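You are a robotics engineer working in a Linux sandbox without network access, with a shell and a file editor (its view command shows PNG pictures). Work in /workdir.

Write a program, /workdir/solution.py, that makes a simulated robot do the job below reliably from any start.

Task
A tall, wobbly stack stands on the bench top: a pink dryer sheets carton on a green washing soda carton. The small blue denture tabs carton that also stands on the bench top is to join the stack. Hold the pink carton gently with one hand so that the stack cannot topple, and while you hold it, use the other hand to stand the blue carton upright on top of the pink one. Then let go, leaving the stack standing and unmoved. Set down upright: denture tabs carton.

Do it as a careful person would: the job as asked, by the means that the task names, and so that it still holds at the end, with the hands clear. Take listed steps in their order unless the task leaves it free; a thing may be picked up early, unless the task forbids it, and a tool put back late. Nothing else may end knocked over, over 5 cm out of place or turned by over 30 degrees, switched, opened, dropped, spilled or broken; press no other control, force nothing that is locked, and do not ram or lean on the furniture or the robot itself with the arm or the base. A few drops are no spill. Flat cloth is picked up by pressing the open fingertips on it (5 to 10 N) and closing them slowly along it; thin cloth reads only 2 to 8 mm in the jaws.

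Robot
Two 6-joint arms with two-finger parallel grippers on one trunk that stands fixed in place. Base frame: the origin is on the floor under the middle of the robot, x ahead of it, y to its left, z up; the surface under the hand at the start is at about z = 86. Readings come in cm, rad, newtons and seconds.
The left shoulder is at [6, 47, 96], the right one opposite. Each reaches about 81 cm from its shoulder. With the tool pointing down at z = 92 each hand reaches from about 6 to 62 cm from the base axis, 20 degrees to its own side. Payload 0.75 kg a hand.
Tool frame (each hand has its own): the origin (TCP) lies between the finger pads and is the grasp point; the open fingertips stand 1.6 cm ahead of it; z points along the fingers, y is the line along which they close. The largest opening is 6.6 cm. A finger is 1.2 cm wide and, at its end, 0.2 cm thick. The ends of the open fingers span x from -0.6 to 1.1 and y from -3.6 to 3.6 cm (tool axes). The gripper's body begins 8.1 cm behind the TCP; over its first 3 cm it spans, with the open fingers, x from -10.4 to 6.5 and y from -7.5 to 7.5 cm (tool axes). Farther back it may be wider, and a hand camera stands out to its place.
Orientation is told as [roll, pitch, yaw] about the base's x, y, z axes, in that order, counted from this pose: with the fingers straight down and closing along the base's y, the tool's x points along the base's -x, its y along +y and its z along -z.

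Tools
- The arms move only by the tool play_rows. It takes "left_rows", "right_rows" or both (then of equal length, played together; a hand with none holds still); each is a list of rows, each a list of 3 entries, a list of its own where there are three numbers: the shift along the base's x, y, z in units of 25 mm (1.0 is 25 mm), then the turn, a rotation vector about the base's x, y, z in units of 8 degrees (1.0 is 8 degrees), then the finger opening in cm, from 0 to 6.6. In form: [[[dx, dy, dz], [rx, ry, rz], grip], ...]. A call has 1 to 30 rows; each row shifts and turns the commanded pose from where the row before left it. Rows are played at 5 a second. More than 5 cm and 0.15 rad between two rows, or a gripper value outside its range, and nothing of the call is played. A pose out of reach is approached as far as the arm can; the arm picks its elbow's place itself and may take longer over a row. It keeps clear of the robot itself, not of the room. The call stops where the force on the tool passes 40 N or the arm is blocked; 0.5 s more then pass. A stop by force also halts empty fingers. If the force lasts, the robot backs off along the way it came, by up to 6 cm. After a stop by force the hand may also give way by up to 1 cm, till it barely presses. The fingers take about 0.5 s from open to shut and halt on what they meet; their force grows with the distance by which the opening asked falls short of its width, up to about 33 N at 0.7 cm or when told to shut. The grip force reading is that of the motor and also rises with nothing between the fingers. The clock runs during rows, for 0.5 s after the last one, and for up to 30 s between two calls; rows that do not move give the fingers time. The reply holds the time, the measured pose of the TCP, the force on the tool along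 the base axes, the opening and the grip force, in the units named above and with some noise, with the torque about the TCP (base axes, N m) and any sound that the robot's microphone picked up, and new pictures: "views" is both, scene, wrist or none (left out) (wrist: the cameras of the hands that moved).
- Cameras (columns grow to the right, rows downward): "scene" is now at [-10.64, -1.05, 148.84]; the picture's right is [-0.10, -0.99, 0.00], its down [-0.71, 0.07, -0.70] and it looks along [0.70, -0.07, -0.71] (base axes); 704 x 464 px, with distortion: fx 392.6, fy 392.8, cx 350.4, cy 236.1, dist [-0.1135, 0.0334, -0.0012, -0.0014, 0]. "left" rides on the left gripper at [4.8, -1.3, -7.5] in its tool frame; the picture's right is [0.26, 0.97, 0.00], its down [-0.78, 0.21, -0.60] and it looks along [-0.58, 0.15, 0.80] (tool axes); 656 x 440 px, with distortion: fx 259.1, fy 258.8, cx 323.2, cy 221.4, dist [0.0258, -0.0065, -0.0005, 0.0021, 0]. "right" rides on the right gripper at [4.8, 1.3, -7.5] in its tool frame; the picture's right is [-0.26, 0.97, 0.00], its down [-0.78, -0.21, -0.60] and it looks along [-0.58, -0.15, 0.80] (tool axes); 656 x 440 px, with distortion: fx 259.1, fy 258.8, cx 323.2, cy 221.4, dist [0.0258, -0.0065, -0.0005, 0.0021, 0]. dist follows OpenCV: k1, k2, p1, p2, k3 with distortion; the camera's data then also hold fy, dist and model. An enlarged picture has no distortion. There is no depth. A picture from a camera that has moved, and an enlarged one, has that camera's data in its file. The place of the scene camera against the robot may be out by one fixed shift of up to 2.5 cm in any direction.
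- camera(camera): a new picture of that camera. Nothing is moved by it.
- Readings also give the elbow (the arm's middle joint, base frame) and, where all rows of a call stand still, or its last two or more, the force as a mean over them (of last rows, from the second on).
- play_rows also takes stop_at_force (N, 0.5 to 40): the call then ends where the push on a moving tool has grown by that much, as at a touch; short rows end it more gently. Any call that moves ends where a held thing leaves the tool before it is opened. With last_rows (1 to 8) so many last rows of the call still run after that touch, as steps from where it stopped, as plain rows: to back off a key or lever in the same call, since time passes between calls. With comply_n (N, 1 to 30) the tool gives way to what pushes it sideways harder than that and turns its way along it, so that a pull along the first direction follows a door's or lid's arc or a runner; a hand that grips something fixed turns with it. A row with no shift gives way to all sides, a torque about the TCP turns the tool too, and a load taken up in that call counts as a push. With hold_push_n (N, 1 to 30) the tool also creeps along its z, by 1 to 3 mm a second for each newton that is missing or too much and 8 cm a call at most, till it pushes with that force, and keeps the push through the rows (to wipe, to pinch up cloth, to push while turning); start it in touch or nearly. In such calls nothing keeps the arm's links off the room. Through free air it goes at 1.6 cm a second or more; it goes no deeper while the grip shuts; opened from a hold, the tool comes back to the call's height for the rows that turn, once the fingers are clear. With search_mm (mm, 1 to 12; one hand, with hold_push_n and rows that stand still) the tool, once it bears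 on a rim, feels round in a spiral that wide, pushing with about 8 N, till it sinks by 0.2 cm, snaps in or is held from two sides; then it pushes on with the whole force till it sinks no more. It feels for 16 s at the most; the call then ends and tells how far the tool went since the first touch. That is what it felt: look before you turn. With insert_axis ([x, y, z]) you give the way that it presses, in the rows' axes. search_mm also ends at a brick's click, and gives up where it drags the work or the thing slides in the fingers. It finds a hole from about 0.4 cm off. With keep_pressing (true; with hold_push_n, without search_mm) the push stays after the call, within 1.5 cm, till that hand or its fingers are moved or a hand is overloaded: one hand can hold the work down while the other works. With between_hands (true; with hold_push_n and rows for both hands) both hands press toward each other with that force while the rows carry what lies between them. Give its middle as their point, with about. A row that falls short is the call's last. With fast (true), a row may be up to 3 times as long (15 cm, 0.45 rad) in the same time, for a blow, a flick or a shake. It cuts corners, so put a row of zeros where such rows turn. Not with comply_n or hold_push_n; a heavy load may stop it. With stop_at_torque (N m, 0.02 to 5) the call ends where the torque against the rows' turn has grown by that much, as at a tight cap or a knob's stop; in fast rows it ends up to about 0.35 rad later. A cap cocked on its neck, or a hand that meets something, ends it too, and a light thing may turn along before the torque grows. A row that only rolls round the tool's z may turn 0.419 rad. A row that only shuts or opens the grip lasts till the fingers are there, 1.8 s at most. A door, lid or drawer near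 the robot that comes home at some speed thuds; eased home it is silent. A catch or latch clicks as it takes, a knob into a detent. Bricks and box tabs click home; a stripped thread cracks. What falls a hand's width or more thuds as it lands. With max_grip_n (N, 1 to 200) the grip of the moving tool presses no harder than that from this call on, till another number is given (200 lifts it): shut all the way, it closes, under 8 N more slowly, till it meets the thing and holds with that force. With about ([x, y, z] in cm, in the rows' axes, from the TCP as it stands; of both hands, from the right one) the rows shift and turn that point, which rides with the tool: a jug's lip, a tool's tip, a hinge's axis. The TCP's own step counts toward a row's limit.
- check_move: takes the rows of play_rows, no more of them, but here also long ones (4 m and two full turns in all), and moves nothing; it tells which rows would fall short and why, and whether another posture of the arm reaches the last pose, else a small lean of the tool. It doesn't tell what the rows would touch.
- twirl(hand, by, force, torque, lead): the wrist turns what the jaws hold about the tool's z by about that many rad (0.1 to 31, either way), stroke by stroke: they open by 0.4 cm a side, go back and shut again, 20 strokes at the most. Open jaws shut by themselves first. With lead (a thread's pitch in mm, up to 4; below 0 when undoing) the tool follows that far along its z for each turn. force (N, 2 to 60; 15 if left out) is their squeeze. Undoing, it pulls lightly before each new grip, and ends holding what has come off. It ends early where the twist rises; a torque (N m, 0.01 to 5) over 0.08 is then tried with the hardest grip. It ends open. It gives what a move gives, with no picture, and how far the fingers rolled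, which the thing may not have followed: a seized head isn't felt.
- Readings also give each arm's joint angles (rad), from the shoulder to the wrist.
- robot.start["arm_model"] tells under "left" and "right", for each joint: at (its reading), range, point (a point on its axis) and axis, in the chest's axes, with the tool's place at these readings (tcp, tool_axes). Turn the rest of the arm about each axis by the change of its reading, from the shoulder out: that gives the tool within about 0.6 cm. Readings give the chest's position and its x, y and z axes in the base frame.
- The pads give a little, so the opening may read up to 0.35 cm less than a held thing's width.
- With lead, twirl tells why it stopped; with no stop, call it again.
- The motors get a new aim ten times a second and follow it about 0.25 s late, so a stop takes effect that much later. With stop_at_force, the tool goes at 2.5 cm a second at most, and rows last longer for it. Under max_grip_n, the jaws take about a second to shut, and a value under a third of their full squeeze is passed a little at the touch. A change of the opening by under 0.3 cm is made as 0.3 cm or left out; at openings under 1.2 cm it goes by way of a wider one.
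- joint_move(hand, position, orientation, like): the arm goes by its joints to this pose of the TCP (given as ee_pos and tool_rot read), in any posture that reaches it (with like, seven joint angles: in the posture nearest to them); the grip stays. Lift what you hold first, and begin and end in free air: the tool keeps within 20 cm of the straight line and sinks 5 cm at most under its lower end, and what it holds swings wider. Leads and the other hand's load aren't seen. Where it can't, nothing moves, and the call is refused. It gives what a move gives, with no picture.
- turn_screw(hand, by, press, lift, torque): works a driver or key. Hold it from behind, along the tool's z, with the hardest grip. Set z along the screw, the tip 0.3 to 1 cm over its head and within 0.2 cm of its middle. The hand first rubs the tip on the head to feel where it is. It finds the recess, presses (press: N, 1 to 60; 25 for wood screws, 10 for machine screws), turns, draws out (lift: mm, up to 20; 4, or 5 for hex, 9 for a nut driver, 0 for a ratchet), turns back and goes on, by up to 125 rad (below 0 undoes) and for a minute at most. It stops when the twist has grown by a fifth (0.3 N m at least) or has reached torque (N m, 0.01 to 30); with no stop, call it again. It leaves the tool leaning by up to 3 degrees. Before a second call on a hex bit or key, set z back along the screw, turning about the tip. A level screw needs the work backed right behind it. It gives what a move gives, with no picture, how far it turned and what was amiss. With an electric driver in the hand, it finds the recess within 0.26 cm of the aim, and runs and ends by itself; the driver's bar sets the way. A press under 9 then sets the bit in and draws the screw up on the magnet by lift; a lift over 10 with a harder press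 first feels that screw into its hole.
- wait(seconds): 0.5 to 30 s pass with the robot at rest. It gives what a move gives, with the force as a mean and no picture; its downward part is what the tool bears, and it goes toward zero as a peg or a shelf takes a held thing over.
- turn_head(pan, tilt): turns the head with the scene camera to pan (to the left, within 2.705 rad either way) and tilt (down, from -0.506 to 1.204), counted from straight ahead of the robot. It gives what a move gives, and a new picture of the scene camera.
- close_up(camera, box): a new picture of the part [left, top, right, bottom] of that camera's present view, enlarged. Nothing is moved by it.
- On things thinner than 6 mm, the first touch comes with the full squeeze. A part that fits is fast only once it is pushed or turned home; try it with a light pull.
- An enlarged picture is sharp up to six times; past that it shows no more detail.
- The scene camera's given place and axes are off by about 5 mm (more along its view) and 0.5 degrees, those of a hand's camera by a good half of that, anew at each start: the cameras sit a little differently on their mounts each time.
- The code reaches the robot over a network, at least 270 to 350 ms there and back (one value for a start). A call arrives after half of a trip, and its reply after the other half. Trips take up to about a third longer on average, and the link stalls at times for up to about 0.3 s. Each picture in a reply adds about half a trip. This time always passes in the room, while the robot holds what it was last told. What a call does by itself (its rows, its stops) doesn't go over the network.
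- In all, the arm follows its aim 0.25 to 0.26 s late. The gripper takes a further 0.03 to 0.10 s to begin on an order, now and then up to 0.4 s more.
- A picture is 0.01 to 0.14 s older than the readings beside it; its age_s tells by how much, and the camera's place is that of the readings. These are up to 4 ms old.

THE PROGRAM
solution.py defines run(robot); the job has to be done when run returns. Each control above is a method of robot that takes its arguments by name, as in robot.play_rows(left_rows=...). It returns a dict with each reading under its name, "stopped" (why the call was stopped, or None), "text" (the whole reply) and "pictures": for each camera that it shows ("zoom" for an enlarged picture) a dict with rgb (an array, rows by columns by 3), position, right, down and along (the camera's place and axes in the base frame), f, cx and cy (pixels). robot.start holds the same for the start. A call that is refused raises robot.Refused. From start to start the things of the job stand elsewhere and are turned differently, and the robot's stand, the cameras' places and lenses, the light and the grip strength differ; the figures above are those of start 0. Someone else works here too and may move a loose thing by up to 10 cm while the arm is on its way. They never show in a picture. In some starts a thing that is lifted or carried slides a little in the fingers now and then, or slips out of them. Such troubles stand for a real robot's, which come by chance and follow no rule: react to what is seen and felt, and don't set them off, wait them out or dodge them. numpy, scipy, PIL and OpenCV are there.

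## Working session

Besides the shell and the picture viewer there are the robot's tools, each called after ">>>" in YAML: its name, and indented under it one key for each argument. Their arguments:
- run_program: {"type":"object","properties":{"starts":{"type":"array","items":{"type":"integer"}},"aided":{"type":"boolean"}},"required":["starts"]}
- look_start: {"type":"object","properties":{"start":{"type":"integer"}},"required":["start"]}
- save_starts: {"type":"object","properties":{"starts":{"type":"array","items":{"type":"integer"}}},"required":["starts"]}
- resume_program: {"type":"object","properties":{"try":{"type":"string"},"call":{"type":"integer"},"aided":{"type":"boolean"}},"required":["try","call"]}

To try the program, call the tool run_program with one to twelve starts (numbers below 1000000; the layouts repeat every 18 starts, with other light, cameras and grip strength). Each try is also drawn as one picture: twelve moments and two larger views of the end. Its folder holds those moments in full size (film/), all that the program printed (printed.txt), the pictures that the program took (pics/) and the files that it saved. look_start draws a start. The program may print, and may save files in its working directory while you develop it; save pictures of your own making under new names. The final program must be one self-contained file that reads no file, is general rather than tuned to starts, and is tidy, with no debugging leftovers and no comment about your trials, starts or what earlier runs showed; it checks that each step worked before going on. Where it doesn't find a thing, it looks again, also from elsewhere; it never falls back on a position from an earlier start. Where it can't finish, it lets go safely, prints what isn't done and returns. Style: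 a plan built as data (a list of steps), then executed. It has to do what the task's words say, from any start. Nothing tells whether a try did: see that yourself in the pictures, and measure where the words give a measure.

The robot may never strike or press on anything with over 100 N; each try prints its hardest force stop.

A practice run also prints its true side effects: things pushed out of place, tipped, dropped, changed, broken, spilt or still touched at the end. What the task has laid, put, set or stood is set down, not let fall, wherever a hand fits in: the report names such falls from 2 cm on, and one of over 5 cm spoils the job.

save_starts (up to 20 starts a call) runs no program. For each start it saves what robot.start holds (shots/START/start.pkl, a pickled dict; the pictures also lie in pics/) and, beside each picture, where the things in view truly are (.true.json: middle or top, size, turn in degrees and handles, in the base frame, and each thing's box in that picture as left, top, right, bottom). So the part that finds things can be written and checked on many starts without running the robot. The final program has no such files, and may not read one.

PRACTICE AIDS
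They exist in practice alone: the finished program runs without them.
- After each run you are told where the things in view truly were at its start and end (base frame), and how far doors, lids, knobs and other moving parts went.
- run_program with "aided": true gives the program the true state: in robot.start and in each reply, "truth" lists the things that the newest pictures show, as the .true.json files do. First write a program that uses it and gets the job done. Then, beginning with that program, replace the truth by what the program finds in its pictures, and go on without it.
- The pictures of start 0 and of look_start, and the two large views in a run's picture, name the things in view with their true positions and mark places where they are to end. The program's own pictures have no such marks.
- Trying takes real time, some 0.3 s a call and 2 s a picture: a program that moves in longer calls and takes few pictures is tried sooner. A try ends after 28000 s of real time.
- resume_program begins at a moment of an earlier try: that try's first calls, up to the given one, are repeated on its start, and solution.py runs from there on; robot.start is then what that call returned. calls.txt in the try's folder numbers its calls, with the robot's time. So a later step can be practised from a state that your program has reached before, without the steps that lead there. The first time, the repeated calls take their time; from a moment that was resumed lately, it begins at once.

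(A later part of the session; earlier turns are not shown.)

>>> run_program:
  starts: [309,310,311,312,313,314,315,316,317]

```text
start 309: the program ran to its end; ended at 157 s after 59 calls; force stops 0; side effects: none; picture: runs/030_start309/film.png
truly, at the start (base frame, cm): dryer sheets box middle [41.0, 5.0, 108.5], turned -90.0 degrees; denture tabs box middle [33.0, -25.1, 91.2], turned -178.0 degrees; hair colour box middle [35.0, 30.0, 91.2], turned -90.0 degrees; toothbrush head middle [58.8, -53.0, 104.9], turned -90.0 degrees; ultraviolet steriliser box start button middle [52.8, 45.9, 91.2], slid to -0.0 (shut 0.0, open 0.3); electric toothbrush power button middle [57.4, -53.0, 96.5], slid to -0.0 (shut 0.0, open 0.3); ultraviolet steriliser box lid middle [54.9, 59.0, 91.7], turned to -0.0 degrees (shut 0.0, open 100.0); electric toothbrush middle [59.0, -53.0, 93.5], turned -90.0 degrees; ultraviolet steriliser box middle [55.0, 56.6, 88.5], turned -90.0 degrees; brush washer pad middle [57.0, 33.0, 89.3], turned to 0.0 degrees (shut 0.0, open 360.0); brush washer middle [57.0, 31.5, 89.8], turned -90.0 degrees; bench jug middle [57.5, -25.0, 93.2], turned 0.0 degrees; brush washer switch middle [55.8, 26.1, 89.3], slid to 0.0 (shut 0.0, open 1.8); rechargeable battery middle [51.9, -70.0, 86.7], turned -94.0 degrees
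truly, at the end (base frame, cm): dryer sheets box middle [40.9, 5.1, 108.5], turned -90.0 degrees; denture tabs box middle [41.4, 5.1, 121.2], turned -90.0 degrees; hair colour box middle [35.0, 30.0, 91.2], turned -90.0 degrees; toothbrush head middle [58.8, -53.0, 104.9], turned -90.0 degrees; ultraviolet steriliser box start button middle [52.8, 45.9, 91.2], slid to -0.0 (shut 0.0, open 0.3); electric toothbrush power button middle [57.4, -53.0, 96.5], slid to -0.0 (shut 0.0, open 0.3); ultraviolet steriliser box lid middle [54.9, 59.0, 91.7], turned to -0.0 degrees (shut 0.0, open 100.0); electric toothbrush middle [59.0, -53.0, 93.5], turned -90.0 degrees; ultraviolet steriliser box middle [55.0, 56.6, 88.5], turned -90.0 degrees; brush washer pad middle [57.0, 33.0, 89.3], turned to 0.0 degrees (shut 0.0, open 360.0); brush washer middle [57.0, 31.5, 89.8], turned -90.0 degrees; bench jug middle [57.5, -25.0, 93.2], turned 0.0 degrees; brush washer switch middle [55.8, 26.1, 89.3], slid to 0.0 (shut 0.0, open 1.8); rechargeable battery middle [51.9, -70.0, 86.7], turned -94.0 degrees
truly, parts that move: ultraviolet steriliser box start button slides from 0 (shut) to 3 (open) mm: -0 at the start, -0 to -0 on the way, -0 at the end; electric toothbrush power button slides from 0 (shut) to 3 (open) mm: -0 at the start, -0 to -0 on the way, -0 at the end; ultraviolet steriliser box lid turns from 0 (shut) to 100 (open) degrees: -0 at the start, -0 to -0 on the way, -0 at the end; brush washer pad turns from 0 (shut) to 360 (open) degrees: 0 at the start, 0 to 0 on the way, 0 at the end; brush washer switch slides from 0 (shut) to 18 (open) mm: 0 at the start, 0 to 0 on the way, 0 at the end; wax warmer dial turns from 0 (shut) to 180 (open) degrees: 0 at the start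, 0 to 0 on the way, 0 at the end; bench third top drawer slides from 0 (shut) to 400 (open) mm: 0 at the start, 0 to 0 on the way, 0 at the end; wax warmer lid turns from 0 (shut) to 105 (open) degrees: -0 at the start, -0 to -0 on the way, -0 at the end
Done: the blue carton stands on the stack, and both hands are clear.

start 310: the program ran to its end; ended at 144 s after 53 calls; force stops 0; side effects: none; picture: runs/030_start310/film.png
truly, at the start (base frame, cm): dryer sheets box middle [41.0, 5.0, 108.5], turned -90.0 degrees; denture tabs box middle [36.9, -15.8, 91.2], turned -43.0 degrees; hair colour box middle [35.0, 30.0, 91.2], turned -90.0 degrees; toothbrush head middle [58.8, -53.0, 104.9], turned -90.0 degrees; ultraviolet steriliser box start button middle [52.8, 45.9, 91.2], slid to -0.0 (shut 0.0, open 0.3); electric toothbrush power button middle [57.4, -53.0, 96.5], slid to -0.0 (shut 0.0, open 0.3); ultraviolet steriliser box lid middle [54.9, 59.0, 91.7], turned to -0.0 degrees (shut 0.0, open 100.0); electric toothbrush middle [59.0, -53.0, 93.5], turned -90.0 degrees; ultraviolet steriliser box middle [55.0, 56.6, 88.5], turned -90.0 degrees; brush washer pad middle [57.0, 33.0, 89.3], turned to 0.0 degrees (shut 0.0, open 360.0); brush washer middle [57.0, 31.5, 89.8], turned -90.0 degrees; bench jug middle [57.5, -25.0, 93.2], turned 0.0 degrees; brush washer switch middle [55.8, 26.1, 89.3], slid to 0.0 (shut 0.0, open 1.8); rechargeable battery middle [51.9, -70.0, 86.7], turned -94.0 degrees
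truly, at the end (base frame, cm): dryer sheets box middle [41.0, 5.1, 108.5], turned -90.0 degrees; denture tabs box middle [40.6, 4.9, 121.2], turned 87.0 degrees; hair colour box middle [35.0, 30.0, 91.2], turned -90.0 degrees; toothbrush head middle [58.8, -53.0, 104.9], turned -90.0 degrees; ultraviolet steriliser box start button middle [52.8, 45.9, 91.2], slid to -0.0 (shut 0.0, open 0.3); electric toothbrush power button middle [57.4, -53.0, 96.5], slid to -0.0 (shut 0.0, open 0.3); ultraviolet steriliser box lid middle [54.9, 59.0, 91.7], turned to -0.0 degrees (shut 0.0, open 100.0); electric toothbrush middle [59.0, -53.0, 93.5], turned -90.0 degrees; ultraviolet steriliser box middle [55.0, 56.6, 88.5], turned -90.0 degrees; brush washer pad middle [57.0, 33.0, 89.3], turned to 0.0 degrees (shut 0.0, open 360.0); brush washer middle [57.0, 31.5, 89.8], turned -90.0 degrees; bench jug middle [57.5, -25.0, 93.2], turned 0.0 degrees; brush washer switch middle [55.8, 26.1, 89.3], slid to 0.0 (shut 0.0, open 1.8); rechargeable battery middle [51.9, -70.0, 86.7], turned -94.0 degrees
truly, parts that move: ultraviolet steriliser box start button slides from 0 (shut) to 3 (open) mm: -0 at the start, -0 to -0 on the way, -0 at the end; electric toothbrush power button slides from 0 (shut) to 3 (open) mm: -0 at the start, -0 to -0 on the way, -0 at the end; ultraviolet steriliser box lid turns from 0 (shut) to 100 (open) degrees: -0 at the start, -0 to -0 on the way, -0 at the end; brush washer pad turns from 0 (shut) to 360 (open) degrees: 0 at the start, 0 to 0 on the way, 0 at the end; brush washer switch slides from 0 (shut) to 18 (open) mm: 0 at the start, 0 to 0 on the way, 0 at the end; bench third top drawer slides from 0 (shut) to 400 (open) mm: 0 at the start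, 0 to 0 on the way, 0 at the end; wax warmer lid turns from 0 (shut) to 105 (open) degrees: -0 at the start, -0 to -0 on the way, -0 at the end
Done: the blue carton stands on the stack, and both hands are clear.

start 311: the program ran to its end; ended at 156 s after 58 calls; force stops 0; side effects: none; picture: runs/030_start311/film.png
truly, at the start (base frame, cm): dryer sheets box middle [41.0, 5.0, 108.5], turned -90.0 degrees; denture tabs box middle [28.6, -24.2, 91.2], turned 0.0 degrees; hair colour box middle [35.0, 30.0, 91.2], turned -90.0 degrees; toothbrush head middle [58.8, -53.0, 104.9], turned -90.0 degrees; ultraviolet steriliser box start button middle [52.8, 45.9, 91.2], slid to -0.0 (shut 0.0, open 0.3); electric toothbrush power button middle [57.4, -53.0, 96.5], slid to -0.0 (shut 0.0, open 0.3); ultraviolet steriliser box lid middle [54.9, 59.0, 91.7], turned to -0.0 degrees (shut 0.0, open 100.0); electric toothbrush middle [59.0, -53.0, 93.5], turned -90.0 degrees; ultraviolet steriliser box middle [55.0, 56.6, 88.5], turned -90.0 degrees; brush washer pad middle [57.0, 33.0, 89.3], turned to 0.0 degrees (shut 0.0, open 360.0); brush washer middle [57.0, 31.5, 89.8], turned -90.0 degrees; bench jug middle [57.5, -25.0, 93.2], turned 0.0 degrees; brush washer switch middle [55.8, 26.1, 89.3], slid to 0.0 (shut 0.0, open 1.8); rechargeable battery middle [51.9, -70.0, 86.7], turned -94.0 degrees
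truly, at the end (base frame, cm): dryer sheets box middle [40.8, 5.0, 108.5], turned -90.0 degrees; denture tabs box middle [40.3, 5.0, 121.2], turned 88.0 degrees; hair colour box middle [35.0, 30.0, 91.2], turned -90.0 degrees; toothbrush head middle [58.8, -53.0, 104.9], turned -90.0 degrees; ultraviolet steriliser box start button middle [52.8, 45.9, 91.2], slid to -0.0 (shut 0.0, open 0.3); electric toothbrush power button middle [57.4, -53.0, 96.5], slid to -0.0 (shut 0.0, open 0.3); ultraviolet steriliser box lid middle [54.9, 59.0, 91.7], turned to -0.0 degrees (shut 0.0, open 100.0); electric toothbrush middle [59.0, -53.0, 93.5], turned -90.0 degrees; ultraviolet steriliser box middle [55.0, 56.6, 88.5], turned -90.0 degrees; brush washer pad middle [57.0, 33.0, 89.3], turned to 0.0 degrees (shut 0.0, open 360.0); brush washer middle [57.0, 31.5, 89.8], turned -90.0 degrees; bench jug middle [57.5, -25.0, 93.2], turned 0.0 degrees; brush washer switch middle [55.8, 26.1, 89.3], slid to 0.0 (shut 0.0, open 1.8); rechargeable battery middle [51.9, -70.0, 86.7], turned -94.0 degrees
truly, parts that move: ultraviolet steriliser box start button slides from 0 (shut) to 3 (open) mm: -0 at the start, -0 to -0 on the way, -0 at the end; electric toothbrush power button slides from 0 (shut) to 3 (open) mm: -0 at the start, -0 to -0 on the way, -0 at the end; ultraviolet steriliser box lid turns from 0 (shut) to 100 (open) degrees: -0 at the start, -0 to -0 on the way, -0 at the end; brush washer pad turns from 0 (shut) to 360 (open) degrees: 0 at the start, 0 to 0 on the way, 0 at the end; brush washer switch slides from 0 (shut) to 18 (open) mm: 0 at the start, 0 to 0 on the way, 0 at the end; wax warmer dial turns from 0 (shut) to 180 (open) degrees: 0 at the start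, 0 to 0 on the way, 0 at the end; bench third top drawer slides from 0 (shut) to 400 (open) mm: 0 at the start, 0 to 0 on the way, 0 at the end; wax warmer lid turns from 0 (shut) to 105 (open) degrees: -0 at the start, -0 to -0 on the way, -0 at the end
Done: the blue carton stands on the stack, and both hands are clear.

start 312: the program ran to its end; ended at 161 s after 64 calls; force stops 0; side effects: none; picture: runs/030_start312/film.png
truly, at the start (base frame, cm): dryer sheets box middle [41.0, 5.0, 108.5], turned -90.0 degrees; denture tabs box middle [35.4, -8.8, 91.2], turned 47.0 degrees; hair colour box middle [35.0, 30.0, 91.2], turned -90.0 degrees; toothbrush head middle [58.8, -53.0, 104.9], turned -90.0 degrees; ultraviolet steriliser box start button middle [52.8, 45.9, 91.2], slid to -0.0 (shut 0.0, open 0.3); electric toothbrush power button middle [57.4, -53.0, 96.5], slid to -0.0 (shut 0.0, open 0.3); ultraviolet steriliser box lid middle [54.9, 59.0, 91.7], turned to -0.0 degrees (shut 0.0, open 100.0); electric toothbrush middle [59.0, -53.0, 93.5], turned -90.0 degrees; ultraviolet steriliser box middle [55.0, 56.6, 88.5], turned -90.0 degrees; brush washer pad middle [57.0, 33.0, 89.3], turned to 0.0 degrees (shut 0.0, open 360.0); brush washer middle [57.0, 31.5, 89.8], turned -90.0 degrees; bench jug middle [57.5, -25.0, 93.2], turned 0.0 degrees; rechargeable battery middle [51.9, -70.0, 86.7], turned -94.0 degrees
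truly, at the end (base frame, cm): dryer sheets box middle [40.9, 5.1, 108.5], turned -90.0 degrees; denture tabs box middle [40.8, 4.9, 121.2], turned 90.0 degrees; hair colour box middle [35.0, 30.0, 91.2], turned -90.0 degrees; toothbrush head middle [58.8, -53.0, 104.9], turned -90.0 degrees; ultraviolet steriliser box start button middle [52.8, 45.9, 91.2], slid to -0.0 (shut 0.0, open 0.3); electric toothbrush power button middle [57.4, -53.0, 96.5], slid to -0.0 (shut 0.0, open 0.3); ultraviolet steriliser box lid middle [54.9, 59.0, 91.7], turned to -0.0 degrees (shut 0.0, open 100.0); electric toothbrush middle [59.0, -53.0, 93.5], turned -90.0 degrees; ultraviolet steriliser box middle [55.0, 56.6, 88.5], turned -90.0 degrees; brush washer pad middle [57.0, 33.0, 89.3], turned to 0.0 degrees (shut 0.0, open 360.0); brush washer middle [57.0, 31.5, 89.8], turned -90.0 degrees; bench jug middle [57.5, -25.0, 93.2], turned 0.0 degrees; brush washer switch middle [55.8, 26.1, 89.3], slid to 0.0 (shut 0.0, open 1.8); rechargeable battery middle [51.9, -70.0, 86.7], turned -94.0 degrees
truly, parts that move: ultraviolet steriliser box start button slides from 0 (shut) to 3 (open) mm: -0 at the start, -0 to -0 on the way, -0 at the end; electric toothbrush power button slides from 0 (shut) to 3 (open) mm: -0 at the start, -0 to -0 on the way, -0 at the end; ultraviolet steriliser box lid turns from 0 (shut) to 100 (open) degrees: -0 at the start, -0 to -0 on the way, -0 at the end; brush washer pad turns from 0 (shut) to 360 (open) degrees: 0 at the start, 0 to 0 on the way, 0 at the end; brush washer switch slides from 0 (shut) to 18 (open) mm: 0 at the start, 0 to 0 on the way, 0 at the end; bench third top drawer slides from 0 (shut) to 400 (open) mm: 0 at the start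, 0 to 0 on the way, 0 at the end; wax warmer lid turns from 0 (shut) to 105 (open) degrees: -0 at the start, -0 to -0 on the way, -0 at the end
Done: the blue carton stands on the stack, and both hands are clear.

start 313: the program ran to its end; ended at 148 s after 56 calls; force stops 0; side effects: none; picture: runs/030_start313/film.png
truly, at the start (base frame, cm): dryer sheets box middle [46.0, 5.0, 108.5], turned -90.0 degrees; denture tabs box middle [47.1, -22.9, 91.2], turned -175.0 degrees; hair colour box middle [40.0, 30.0, 91.2], turned -90.0 degrees; toothbrush head middle [63.8, -53.0, 104.9], turned -90.0 degrees; ultraviolet steriliser box start button middle [57.8, 45.9, 91.2], slid to -0.0 (shut 0.0, open 0.3); electric toothbrush power button middle [62.4, -53.0, 96.5], slid to -0.0 (shut 0.0, open 0.3); ultraviolet steriliser box lid middle [59.9, 59.0, 91.7], turned to -0.0 degrees (shut 0.0, open 100.0); electric toothbrush middle [64.0, -53.0, 93.5], turned -90.0 degrees; ultraviolet steriliser box middle [60.0, 56.6, 88.5], turned -90.0 degrees; brush washer pad middle [62.0, 33.0, 89.3], turned to 0.0 degrees (shut 0.0, open 360.0); brush washer middle [62.0, 31.5, 89.8], turned -90.0 degrees; bench jug middle [62.5, -25.0, 93.2], turned 0.0 degrees
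truly, at the end (base frame, cm): dryer sheets box middle [45.9, 5.1, 108.5], turned -90.0 degrees; denture tabs box middle [45.9, 5.2, 121.2], turned -102.0 degrees; hair colour box middle [40.0, 30.0, 91.2], turned -90.0 degrees; toothbrush head middle [63.8, -53.0, 104.9], turned -90.0 degrees; ultraviolet steriliser box start button middle [57.8, 45.9, 91.2], slid to -0.0 (shut 0.0, open 0.3); electric toothbrush power button middle [62.4, -53.0, 96.5], slid to -0.0 (shut 0.0, open 0.3); ultraviolet steriliser box lid middle [59.9, 59.0, 91.7], turned to -0.0 degrees (shut 0.0, open 100.0); electric toothbrush middle [64.0, -53.0, 93.5], turned -90.0 degrees; ultraviolet steriliser box middle [60.0, 56.6, 88.5], turned -90.0 degrees; bench light switch middle [14.0, -88.6, 115.0], turned to 14.0 degrees (shut 0.0, open 14.0); brush washer pad middle [62.0, 33.0, 89.3], turned to 0.0 degrees (shut 0.0, open 360.0)
truly, parts that move: ultraviolet steriliser box start button slides from 0 (shut) to 3 (open) mm: -0 at the start, -0 to -0 on the way, -0 at the end; electric toothbrush power button slides from 0 (shut) to 3 (open) mm: -0 at the start, -0 to -0 on the way, -0 at the end; ultraviolet steriliser box lid turns from 0 (shut) to 100 (open) degrees: -0 at the start, -0 to -0 on the way, -0 at the end; brush washer pad turns from 0 (shut) to 360 (open) degrees: 0 at the start, 0 to 0 on the way, 0 at the end; brush washer switch slides from 0 (shut) to 18 (open) mm: 0 at the start, 0 to 0 on the way, 0 at the end; bench third top drawer slides from 0 (shut) to 400 (open) mm: 0 at the start, 0 to 0 on the way, 0 at the end; straightener arm turns from 0 (shut) to 9 (open) degrees: 9 at the start, 9 to 9 on the way, 9 at the end; wax warmer dial turns from 0 (shut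) to 180 (open) degrees: 0 at the start, 0 to 0 on the way, 0 at the end
Done: the blue carton stands on the stack, and both hands are clear.

start 314: the program ran to its end; ended at 297 s after 108 calls; force stops 0; side effects: none; picture: runs/030_start314/film.png
truly, at the start (base frame, cm): dryer sheets box middle [41.0, 5.0, 108.5], turned -90.0 degrees; denture tabs box middle [44.3, -13.2, 91.2], turned -154.0 degrees; hair colour box middle [35.0, 30.0, 91.2], turned -90.0 degrees; toothbrush head middle [58.8, -53.0, 104.9], turned -90.0 degrees; ultraviolet steriliser box start button middle [52.8, 45.9, 91.2], slid to -0.0 (shut 0.0, open 0.3); electric toothbrush power button middle [57.4, -53.0, 96.5], slid to -0.0 (shut 0.0, open 0.3); ultraviolet steriliser box lid middle [54.9, 59.0, 91.7], turned to -0.0 degrees (shut 0.0, open 100.0); electric toothbrush middle [59.0, -53.0, 93.5], turned -90.0 degrees; ultraviolet steriliser box middle [55.0, 56.6, 88.5], turned -90.0 degrees; brush washer pad middle [57.0, 33.0, 89.3], turned to 0.0 degrees (shut 0.0, open 360.0); brush washer middle [57.0, 31.5, 89.8], turned -90.0 degrees; bench jug middle [57.5, -25.0, 93.2], turned 0.0 degrees; brush washer switch middle [55.8, 26.1, 89.3], slid to 0.0 (shut 0.0, open 1.8); rechargeable battery middle [51.9, -70.0, 86.7], turned -94.0 degrees; rechargeable battery middle [55.9, -70.0, 86.7], turned -89.0 degrees
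truly, at the end (base frame, cm): dryer sheets box middle [40.8, 4.9, 108.5], turned -91.0 degrees; denture tabs box middle [40.7, 4.7, 121.2], turned -92.0 degrees; hair colour box middle [35.0, 30.0, 91.2], turned -90.0 degrees; toothbrush head middle [58.8, -53.0, 104.9], turned -90.0 degrees; ultraviolet steriliser box start button middle [52.8, 45.9, 91.2], slid to -0.0 (shut 0.0, open 0.3); electric toothbrush power button middle [57.4, -53.0, 96.5], slid to -0.0 (shut 0.0, open 0.3); ultraviolet steriliser box lid middle [54.9, 59.0, 91.7], turned to -0.0 degrees (shut 0.0, open 100.0); electric toothbrush middle [59.0, -53.0, 93.5], turned -90.0 degrees; ultraviolet steriliser box middle [55.0, 56.6, 88.5], turned -90.0 degrees; brush washer pad middle [57.0, 33.0, 89.3], turned to 0.0 degrees (shut 0.0, open 360.0); brush washer middle [57.0, 31.5, 89.8], turned -90.0 degrees; bench jug middle [57.5, -25.0, 93.2], turned 0.0 degrees; brush washer switch middle [55.8, 26.1, 89.3], slid to 0.0 (shut 0.0, open 1.8); rechargeable battery middle [51.9, -70.0, 86.7], turned -94.0 degrees
truly, parts that move: ultraviolet steriliser box start button slides from 0 (shut) to 3 (open) mm: -0 at the start, -0 to -0 on the way, -0 at the end; electric toothbrush power button slides from 0 (shut) to 3 (open) mm: -0 at the start, -0 to -0 on the way, -0 at the end; ultraviolet steriliser box lid turns from 0 (shut) to 100 (open) degrees: -0 at the start, -0 to -0 on the way, -0 at the end; brush washer pad turns from 0 (shut) to 360 (open) degrees: 0 at the start, 0 to 0 on the way, 0 at the end; brush washer switch slides from 0 (shut) to 18 (open) mm: 0 at the start, 0 to 0 on the way, 0 at the end; bench third top drawer slides from 0 (shut) to 400 (open) mm: 0 at the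 start, 0 to 0 on the way, 0 at the end; roller heater switch slides from 0 (shut) to 18 (open) mm: 0 at the start, 0 to 0 on the way, 0 at the end; wax warmer dial turns from 0 (shut) to 180 (open) degrees: 0 at the start, 0 to 0 on the way, 0 at the end
Could not pick up the blue carton: the blue carton has slid in the fingers.
Could not find the blue carton: the right arm was stopped: stopped in row 6 (right hand): the held thing left the tool; the commanded pose is now the measured one.
Could not pick up the blue carton: the blue carton has slid in the fingers.
Done: the blue carton stands on the stack, and both hands are clear.

start 315: the program ran to its end; ended at 147 s after 54 calls; force stops 0; side effects: none; picture: runs/030_start315/film.png
truly, at the start (base frame, cm): dryer sheets box middle [41.0, 5.0, 108.5], turned -90.0 degrees; denture tabs box middle [33.0, -7.0, 91.2], turned -15.0 degrees; hair colour box middle [35.0, 30.0, 91.2], turned -90.0 degrees; toothbrush head middle [58.8, -53.0, 104.9], turned -90.0 degrees; ultraviolet steriliser box start button middle [52.8, 45.9, 91.2], slid to -0.0 (shut 0.0, open 0.3); electric toothbrush power button middle [57.4, -53.0, 96.5], slid to -0.0 (shut 0.0, open 0.3); ultraviolet steriliser box lid middle [54.9, 59.0, 91.7], turned to -0.0 degrees (shut 0.0, open 100.0); electric toothbrush middle [59.0, -53.0, 93.5], turned -90.0 degrees; ultraviolet steriliser box middle [55.0, 56.6, 88.5], turned -90.0 degrees; brush washer pad middle [57.0, 33.0, 89.3], turned to 0.0 degrees (shut 0.0, open 360.0); brush washer middle [57.0, 31.5, 89.8], turned -90.0 degrees; bench jug middle [57.5, -25.0, 93.2], turned 0.0 degrees; brush washer switch middle [55.8, 26.1, 89.3], slid to 0.0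 (shut 0.0, open 1.8)
truly, at the end (base frame, cm): dryer sheets box middle [40.9, 5.0, 108.5], turned -90.0 degrees; denture tabs box middle [40.5, 5.0, 121.2], turned 83.0 degrees; hair colour box middle [35.0, 30.0, 91.2], turned -90.0 degrees; toothbrush head middle [58.8, -53.0, 104.9], turned -90.0 degrees; ultraviolet steriliser box start button middle [52.8, 45.9, 91.2], slid to -0.0 (shut 0.0, open 0.3); electric toothbrush power button middle [57.4, -53.0, 96.5], slid to -0.0 (shut 0.0, open 0.3); ultraviolet steriliser box lid middle [54.9, 59.0, 91.7], turned to -0.0 degrees (shut 0.0, open 100.0); electric toothbrush middle [59.0, -53.0, 93.5], turned -90.0 degrees; ultraviolet steriliser box middle [55.0, 56.6, 88.5], turned -90.0 degrees; brush washer pad middle [57.0, 33.0, 89.3], turned to 0.0 degrees (shut 0.0, open 360.0); brush washer middle [57.0, 31.5, 89.8], turned -90.0 degrees; bench jug middle [57.5, -25.0, 93.2], turned 0.0 degrees; brush washer switch middle [55.8, 26.1, 89.3], slid to 0.0 (shut 0.0, open 1.8); rechargeable battery middle [51.9, -70.0, 86.7], turned -94.0 degrees
truly, parts that move: ultraviolet steriliser box start button slides from 0 (shut) to 3 (open) mm: -0 at the start, -0 to -0 on the way, -0 at the end; electric toothbrush power button slides from 0 (shut) to 3 (open) mm: -0 at the start, -0 to -0 on the way, -0 at the end; ultraviolet steriliser box lid turns from 0 (shut) to 100 (open) degrees: -0 at the start, -0 to -0 on the way, -0 at the end; brush washer pad turns from 0 (shut) to 360 (open) degrees: 0 at the start, 0 to 0 on the way, 0 at the end; brush washer switch slides from 0 (shut) to 18 (open) mm: 0 at the start, 0 to 0 on the way, 0 at the end; bench third top drawer slides from 0 (shut) to 400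 (open) mm: 0 at the start, 0 to 0 on the way, 0 at the end; wax warmer lid turns from 0 (shut) to 105 (open) degrees: -0 at the start, -0 to -0 on the way, -0 at the end
Done: the blue carton stands on the stack, and both hands are clear.

start 316: the program ran to its end; ended at 156 s after 61 calls; force stops 0; side effects: none; picture: runs/030_start316/film.png
truly, at the start (base frame, cm): dryer sheets box middle [41.0, 5.0, 108.5], turned -90.0 degrees; denture tabs box middle [30.9, -21.2, 91.2], turned 74.0 degrees; hair colour box middle [35.0, 30.0, 91.2], turned -90.0 degrees; toothbrush head middle [58.8, -53.0, 104.9], turned -90.0 degrees; ultraviolet steriliser box start button middle [52.8, 45.9, 91.2], slid to -0.0 (shut 0.0, open 0.3); electric toothbrush power button middle [57.4, -53.0, 96.5], slid to -0.0 (shut 0.0, open 0.3); ultraviolet steriliser box lid middle [54.9, 59.0, 91.7], turned to -0.0 degrees (shut 0.0, open 100.0); electric toothbrush middle [59.0, -53.0, 93.5], turned -90.0 degrees; ultraviolet steriliser box middle [55.0, 56.6, 88.5], turned -90.0 degrees; brush washer pad middle [57.0, 33.0, 89.3], turned to 0.0 degrees (shut 0.0, open 360.0); bench jug middle [57.5, -25.0, 93.2], turned 0.0 degrees; brush washer middle [57.0, 31.5, 89.8], turned -90.0 degrees; brush washer switch middle [55.8, 26.1, 89.3], slid to 0.0 (shut 0.0, open 1.8); rechargeable battery middle [51.9, -70.0, 86.7], turned -94.0 degrees
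truly, at the end (base frame, cm): dryer sheets box middle [40.9, 5.1, 108.5], turned -90.0 degrees; denture tabs box middle [40.9, 5.0, 121.2], turned 91.0 degrees; hair colour box middle [35.0, 30.0, 91.2], turned -90.0 degrees; toothbrush head middle [58.8, -53.0, 104.9], turned -90.0 degrees; ultraviolet steriliser box start button middle [52.8, 45.9, 91.2], slid to -0.0 (shut 0.0, open 0.3); electric toothbrush power button middle [57.4, -53.0, 96.5], slid to -0.0 (shut 0.0, open 0.3); ultraviolet steriliser box lid middle [54.9, 59.0, 91.7], turned to -0.0 degrees (shut 0.0, open 100.0); electric toothbrush middle [59.0, -53.0, 93.5], turned -90.0 degrees; ultraviolet steriliser box middle [55.0, 56.6, 88.5], turned -90.0 degrees; brush washer pad middle [57.0, 33.0, 89.3], turned to 0.0 degrees (shut 0.0, open 360.0); brush washer middle [57.0, 31.5, 89.8], turned -90.0 degrees; bench jug middle [57.5, -25.0, 93.2], turned 0.0 degrees; brush washer switch middle [55.8, 26.1, 89.3], slid to 0.0 (shut 0.0, open 1.8); rechargeable battery middle [51.9, -70.0, 86.7], turned -94.0 degrees
truly, parts that move: ultraviolet steriliser box start button slides from 0 (shut) to 3 (open) mm: -0 at the start, -0 to -0 on the way, -0 at the end; electric toothbrush power button slides from 0 (shut) to 3 (open) mm: -0 at the start, -0 to -0 on the way, -0 at the end; ultraviolet steriliser box lid turns from 0 (shut) to 100 (open) degrees: -0 at the start, -0 to -0 on the way, -0 at the end; brush washer pad turns from 0 (shut) to 360 (open) degrees: 0 at the start, 0 to 0 on the way, 0 at the end; brush washer switch slides from 0 (shut) to 18 (open) mm: 0 at the start, 0 to 0 on the way, 0 at the end; wax warmer dial turns from 0 (shut) to 180 (open) degrees: 0 at the start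, 0 to 0 on the way, 0 at the end; bench third top drawer slides from 0 (shut) to 400 (open) mm: 0 at the start, 0 to 0 on the way, 0 at the end; wax warmer lid turns from 0 (shut) to 105 (open) degrees: -0 at the start, -0 to -0 on the way, -0 at the end
Done: the blue carton stands on the stack, and both hands are clear.

start 317: the program ran to its end; ended at 228 s after 83 calls; force stops 0; side effects: none; picture: runs/030_start317/film.png
truly, at the start (base frame, cm): dryer sheets box middle [41.0, 5.0, 108.5], turned -90.0 degrees; denture tabs box middle [33.0, -20.6, 91.2], turned -129.0 degrees; hair colour box middle [35.0, 30.0, 91.2], turned -90.0 degrees; toothbrush head middle [58.8, -53.0, 104.9], turned -90.0 degrees; ultraviolet steriliser box start button middle [52.8, 45.9, 91.2], slid to -0.0 (shut 0.0, open 0.3); electric toothbrush power button middle [57.4, -53.0, 96.5], slid to -0.0 (shut 0.0, open 0.3); ultraviolet steriliser box lid middle [54.9, 59.0, 91.7], turned to -0.0 degrees (shut 0.0, open 100.0); electric toothbrush middle [59.0, -53.0, 93.5], turned -90.0 degrees; ultraviolet steriliser box middle [55.0, 56.6, 88.5], turned -90.0 degrees; brush washer pad middle [57.0, 33.0, 89.3], turned to 0.0 degrees (shut 0.0, open 360.0); bench jug middle [57.5, -25.0, 93.2], turned 0.0 degrees; brush washer middle [57.0, 31.5, 89.8], turned -90.0 degrees; brush washer switch middle [55.8, 26.1, 89.3], slid to 0.0 (shut 0.0, open 1.8); rechargeable battery middle [51.9, -70.0, 86.7], turned -94.0 degrees
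truly, at the end (base frame, cm): dryer sheets box middle [41.0, 5.1, 108.5], turned -90.0 degrees; denture tabs box middle [40.5, 5.0, 121.2], turned -99.0 degrees; hair colour box middle [35.0, 30.0, 91.2], turned -90.0 degrees; toothbrush head middle [58.8, -53.0, 104.9], turned -90.0 degrees; ultraviolet steriliser box start button middle [52.8, 45.9, 91.2], slid to -0.0 (shut 0.0, open 0.3); electric toothbrush power button middle [57.4, -53.0, 96.5], slid to -0.0 (shut 0.0, open 0.3); ultraviolet steriliser box lid middle [54.9, 59.0, 91.7], turned to -0.0 degrees (shut 0.0, open 100.0); electric toothbrush middle [59.0, -53.0, 93.5], turned -90.0 degrees; ultraviolet steriliser box middle [55.0, 56.6, 88.5], turned -90.0 degrees; brush washer pad middle [57.0, 33.0, 89.3], turned to 0.0 degrees (shut 0.0, open 360.0); bench jug middle [57.5, -25.0, 93.2], turned 0.0 degrees; brush washer middle [57.0, 31.5, 89.8], turned -90.0 degrees; brush washer switch middle [55.8, 26.1, 89.3], slid to 0.0 (shut 0.0, open 1.8); rechargeable battery middle [51.9, -70.0, 86.7], turned -94.0 degrees
truly, parts that move: ultraviolet steriliser box start button slides from 0 (shut) to 3 (open) mm: -0 at the start, -0 to -0 on the way, -0 at the end; electric toothbrush power button slides from 0 (shut) to 3 (open) mm: -0 at the start, -0 to -0 on the way, -0 at the end; ultraviolet steriliser box lid turns from 0 (shut) to 100 (open) degrees: -0 at the start, -0 to -0 on the way, -0 at the end; brush washer pad turns from 0 (shut) to 360 (open) degrees: 0 at the start, 0 to 0 on the way, 0 at the end; brush washer switch slides from 0 (shut) to 18 (open) mm: 0 at the start, 0 to 0 on the way, 0 at the end; bench third top drawer slides from 0 (shut) to 400 (open) mm: 0 at the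 start, 0 to 0 on the way, 0 at the end; straightener arm turns from 0 (shut) to 9 (open) degrees: 9 at the start, 9 to 9 on the way, 9 at the end; roller heater switch slides from 0 (shut) to 18 (open) mm: 0 at the start, 0 to 0 on the way, 0 at the end
Done: the blue carton stands on the stack, and both hands are clear.
```

View /workdir/runs/030_start314/film.png

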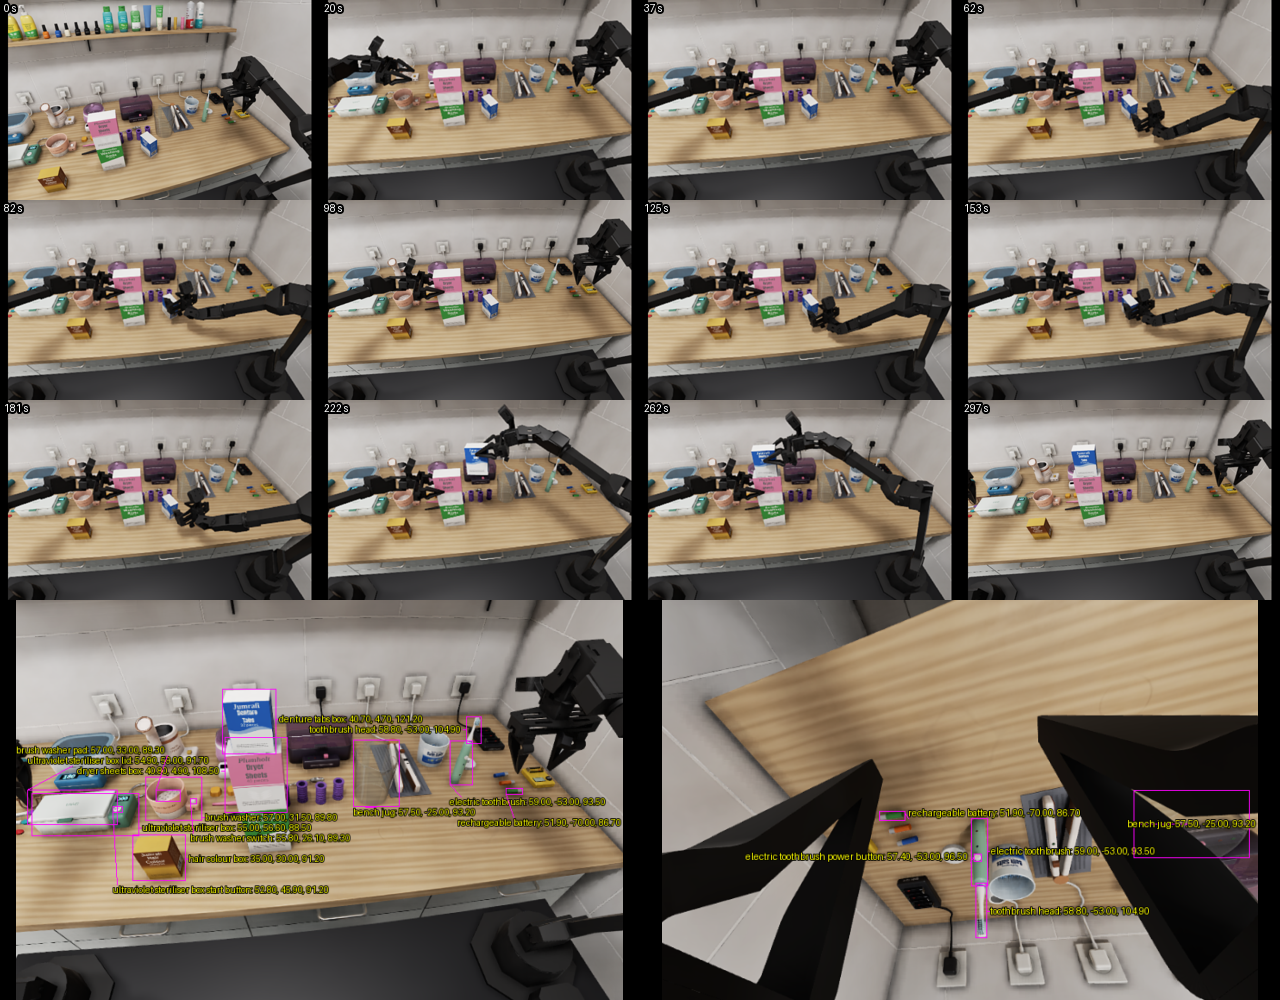

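```bash
cd /workdir; cut -c1-150 runs/030_start314/calls.txt | sed -n '1,4p;22,50p'; ls runs/030_start314/film; cmp solution.py dev/final_v2.py && cmp solution.py runs/030_start314/solution.py && echo same; cat runs/029*/printed.txt runs/030*/printed.txt | sort | uniq -c; grep -nE "open\(|pickle|truth|import " solution.py; grep -n "#" solution.py | grep -v -- "-----"
```

```text
1 1.4 s turn_head
2 4.8 s close_up
3 5.8 s close_up
4 7.8 s turn_head
22 59.4 s play_rows
23 61.8 s play_rows
24 64.8 s play_rows
25 67.6 s play_rows
26 72.0 s play_rows
27 74.7 s play_rows
28 77.7 s play_rows
29 79.1 s play_rows
30 82.4 s play_rows
31 85.3 s play_rows
32 88.2 s play_rows
33 95.1 s play_rows
34 97.0 s play_rows
35 98.4 s turn_head
36 101.4 s close_up
37 102.5 s close_up
38 110.0 s play_rows
39 111.1 s play_rows
40 111.5 s close_up
41 114.5 s play_rows
42 117.0 s play_rows
43 119.9 s play_rows
44 122.5 s play_rows
45 125.4 s play_rows
46 128.2 s play_rows
47 132.8 s play_rows
48 135.4 s play_rows
49 138.7 s play_rows
50 139.3 s close_up
00_0s.png
01_20s.png
02_37s.png
03_62s.png
04_82s.png
05_98s.png
06_125s.png
07_153s.png
08_181s.png
09_222s.png
10_262s.png
11_297s.png
same
      1 Could not find the blue carton: the right arm was stopped: stopped in row 6 (right hand): the held thing left the tool; the commanded pose is now the measured one.
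      4 Could not pick up the blue carton: the blue carton has slid in the fingers.
     18 Done: the blue carton stands on the stack, and both hands are clear.
5:import copy
6:import itertools
7:from collections import namedtuple
9:import cv2
10:import numpy as np
11:from scipy.optimize import least_squares
12:from scipy.spatial.transform import Rotation
16:DECK_Z, DECK_FRONT = 83.35, 18.0  # the plate on which the arms stand
799:# The deepest grasps come first: they leave the carton the most room to slide before it is lost.
```

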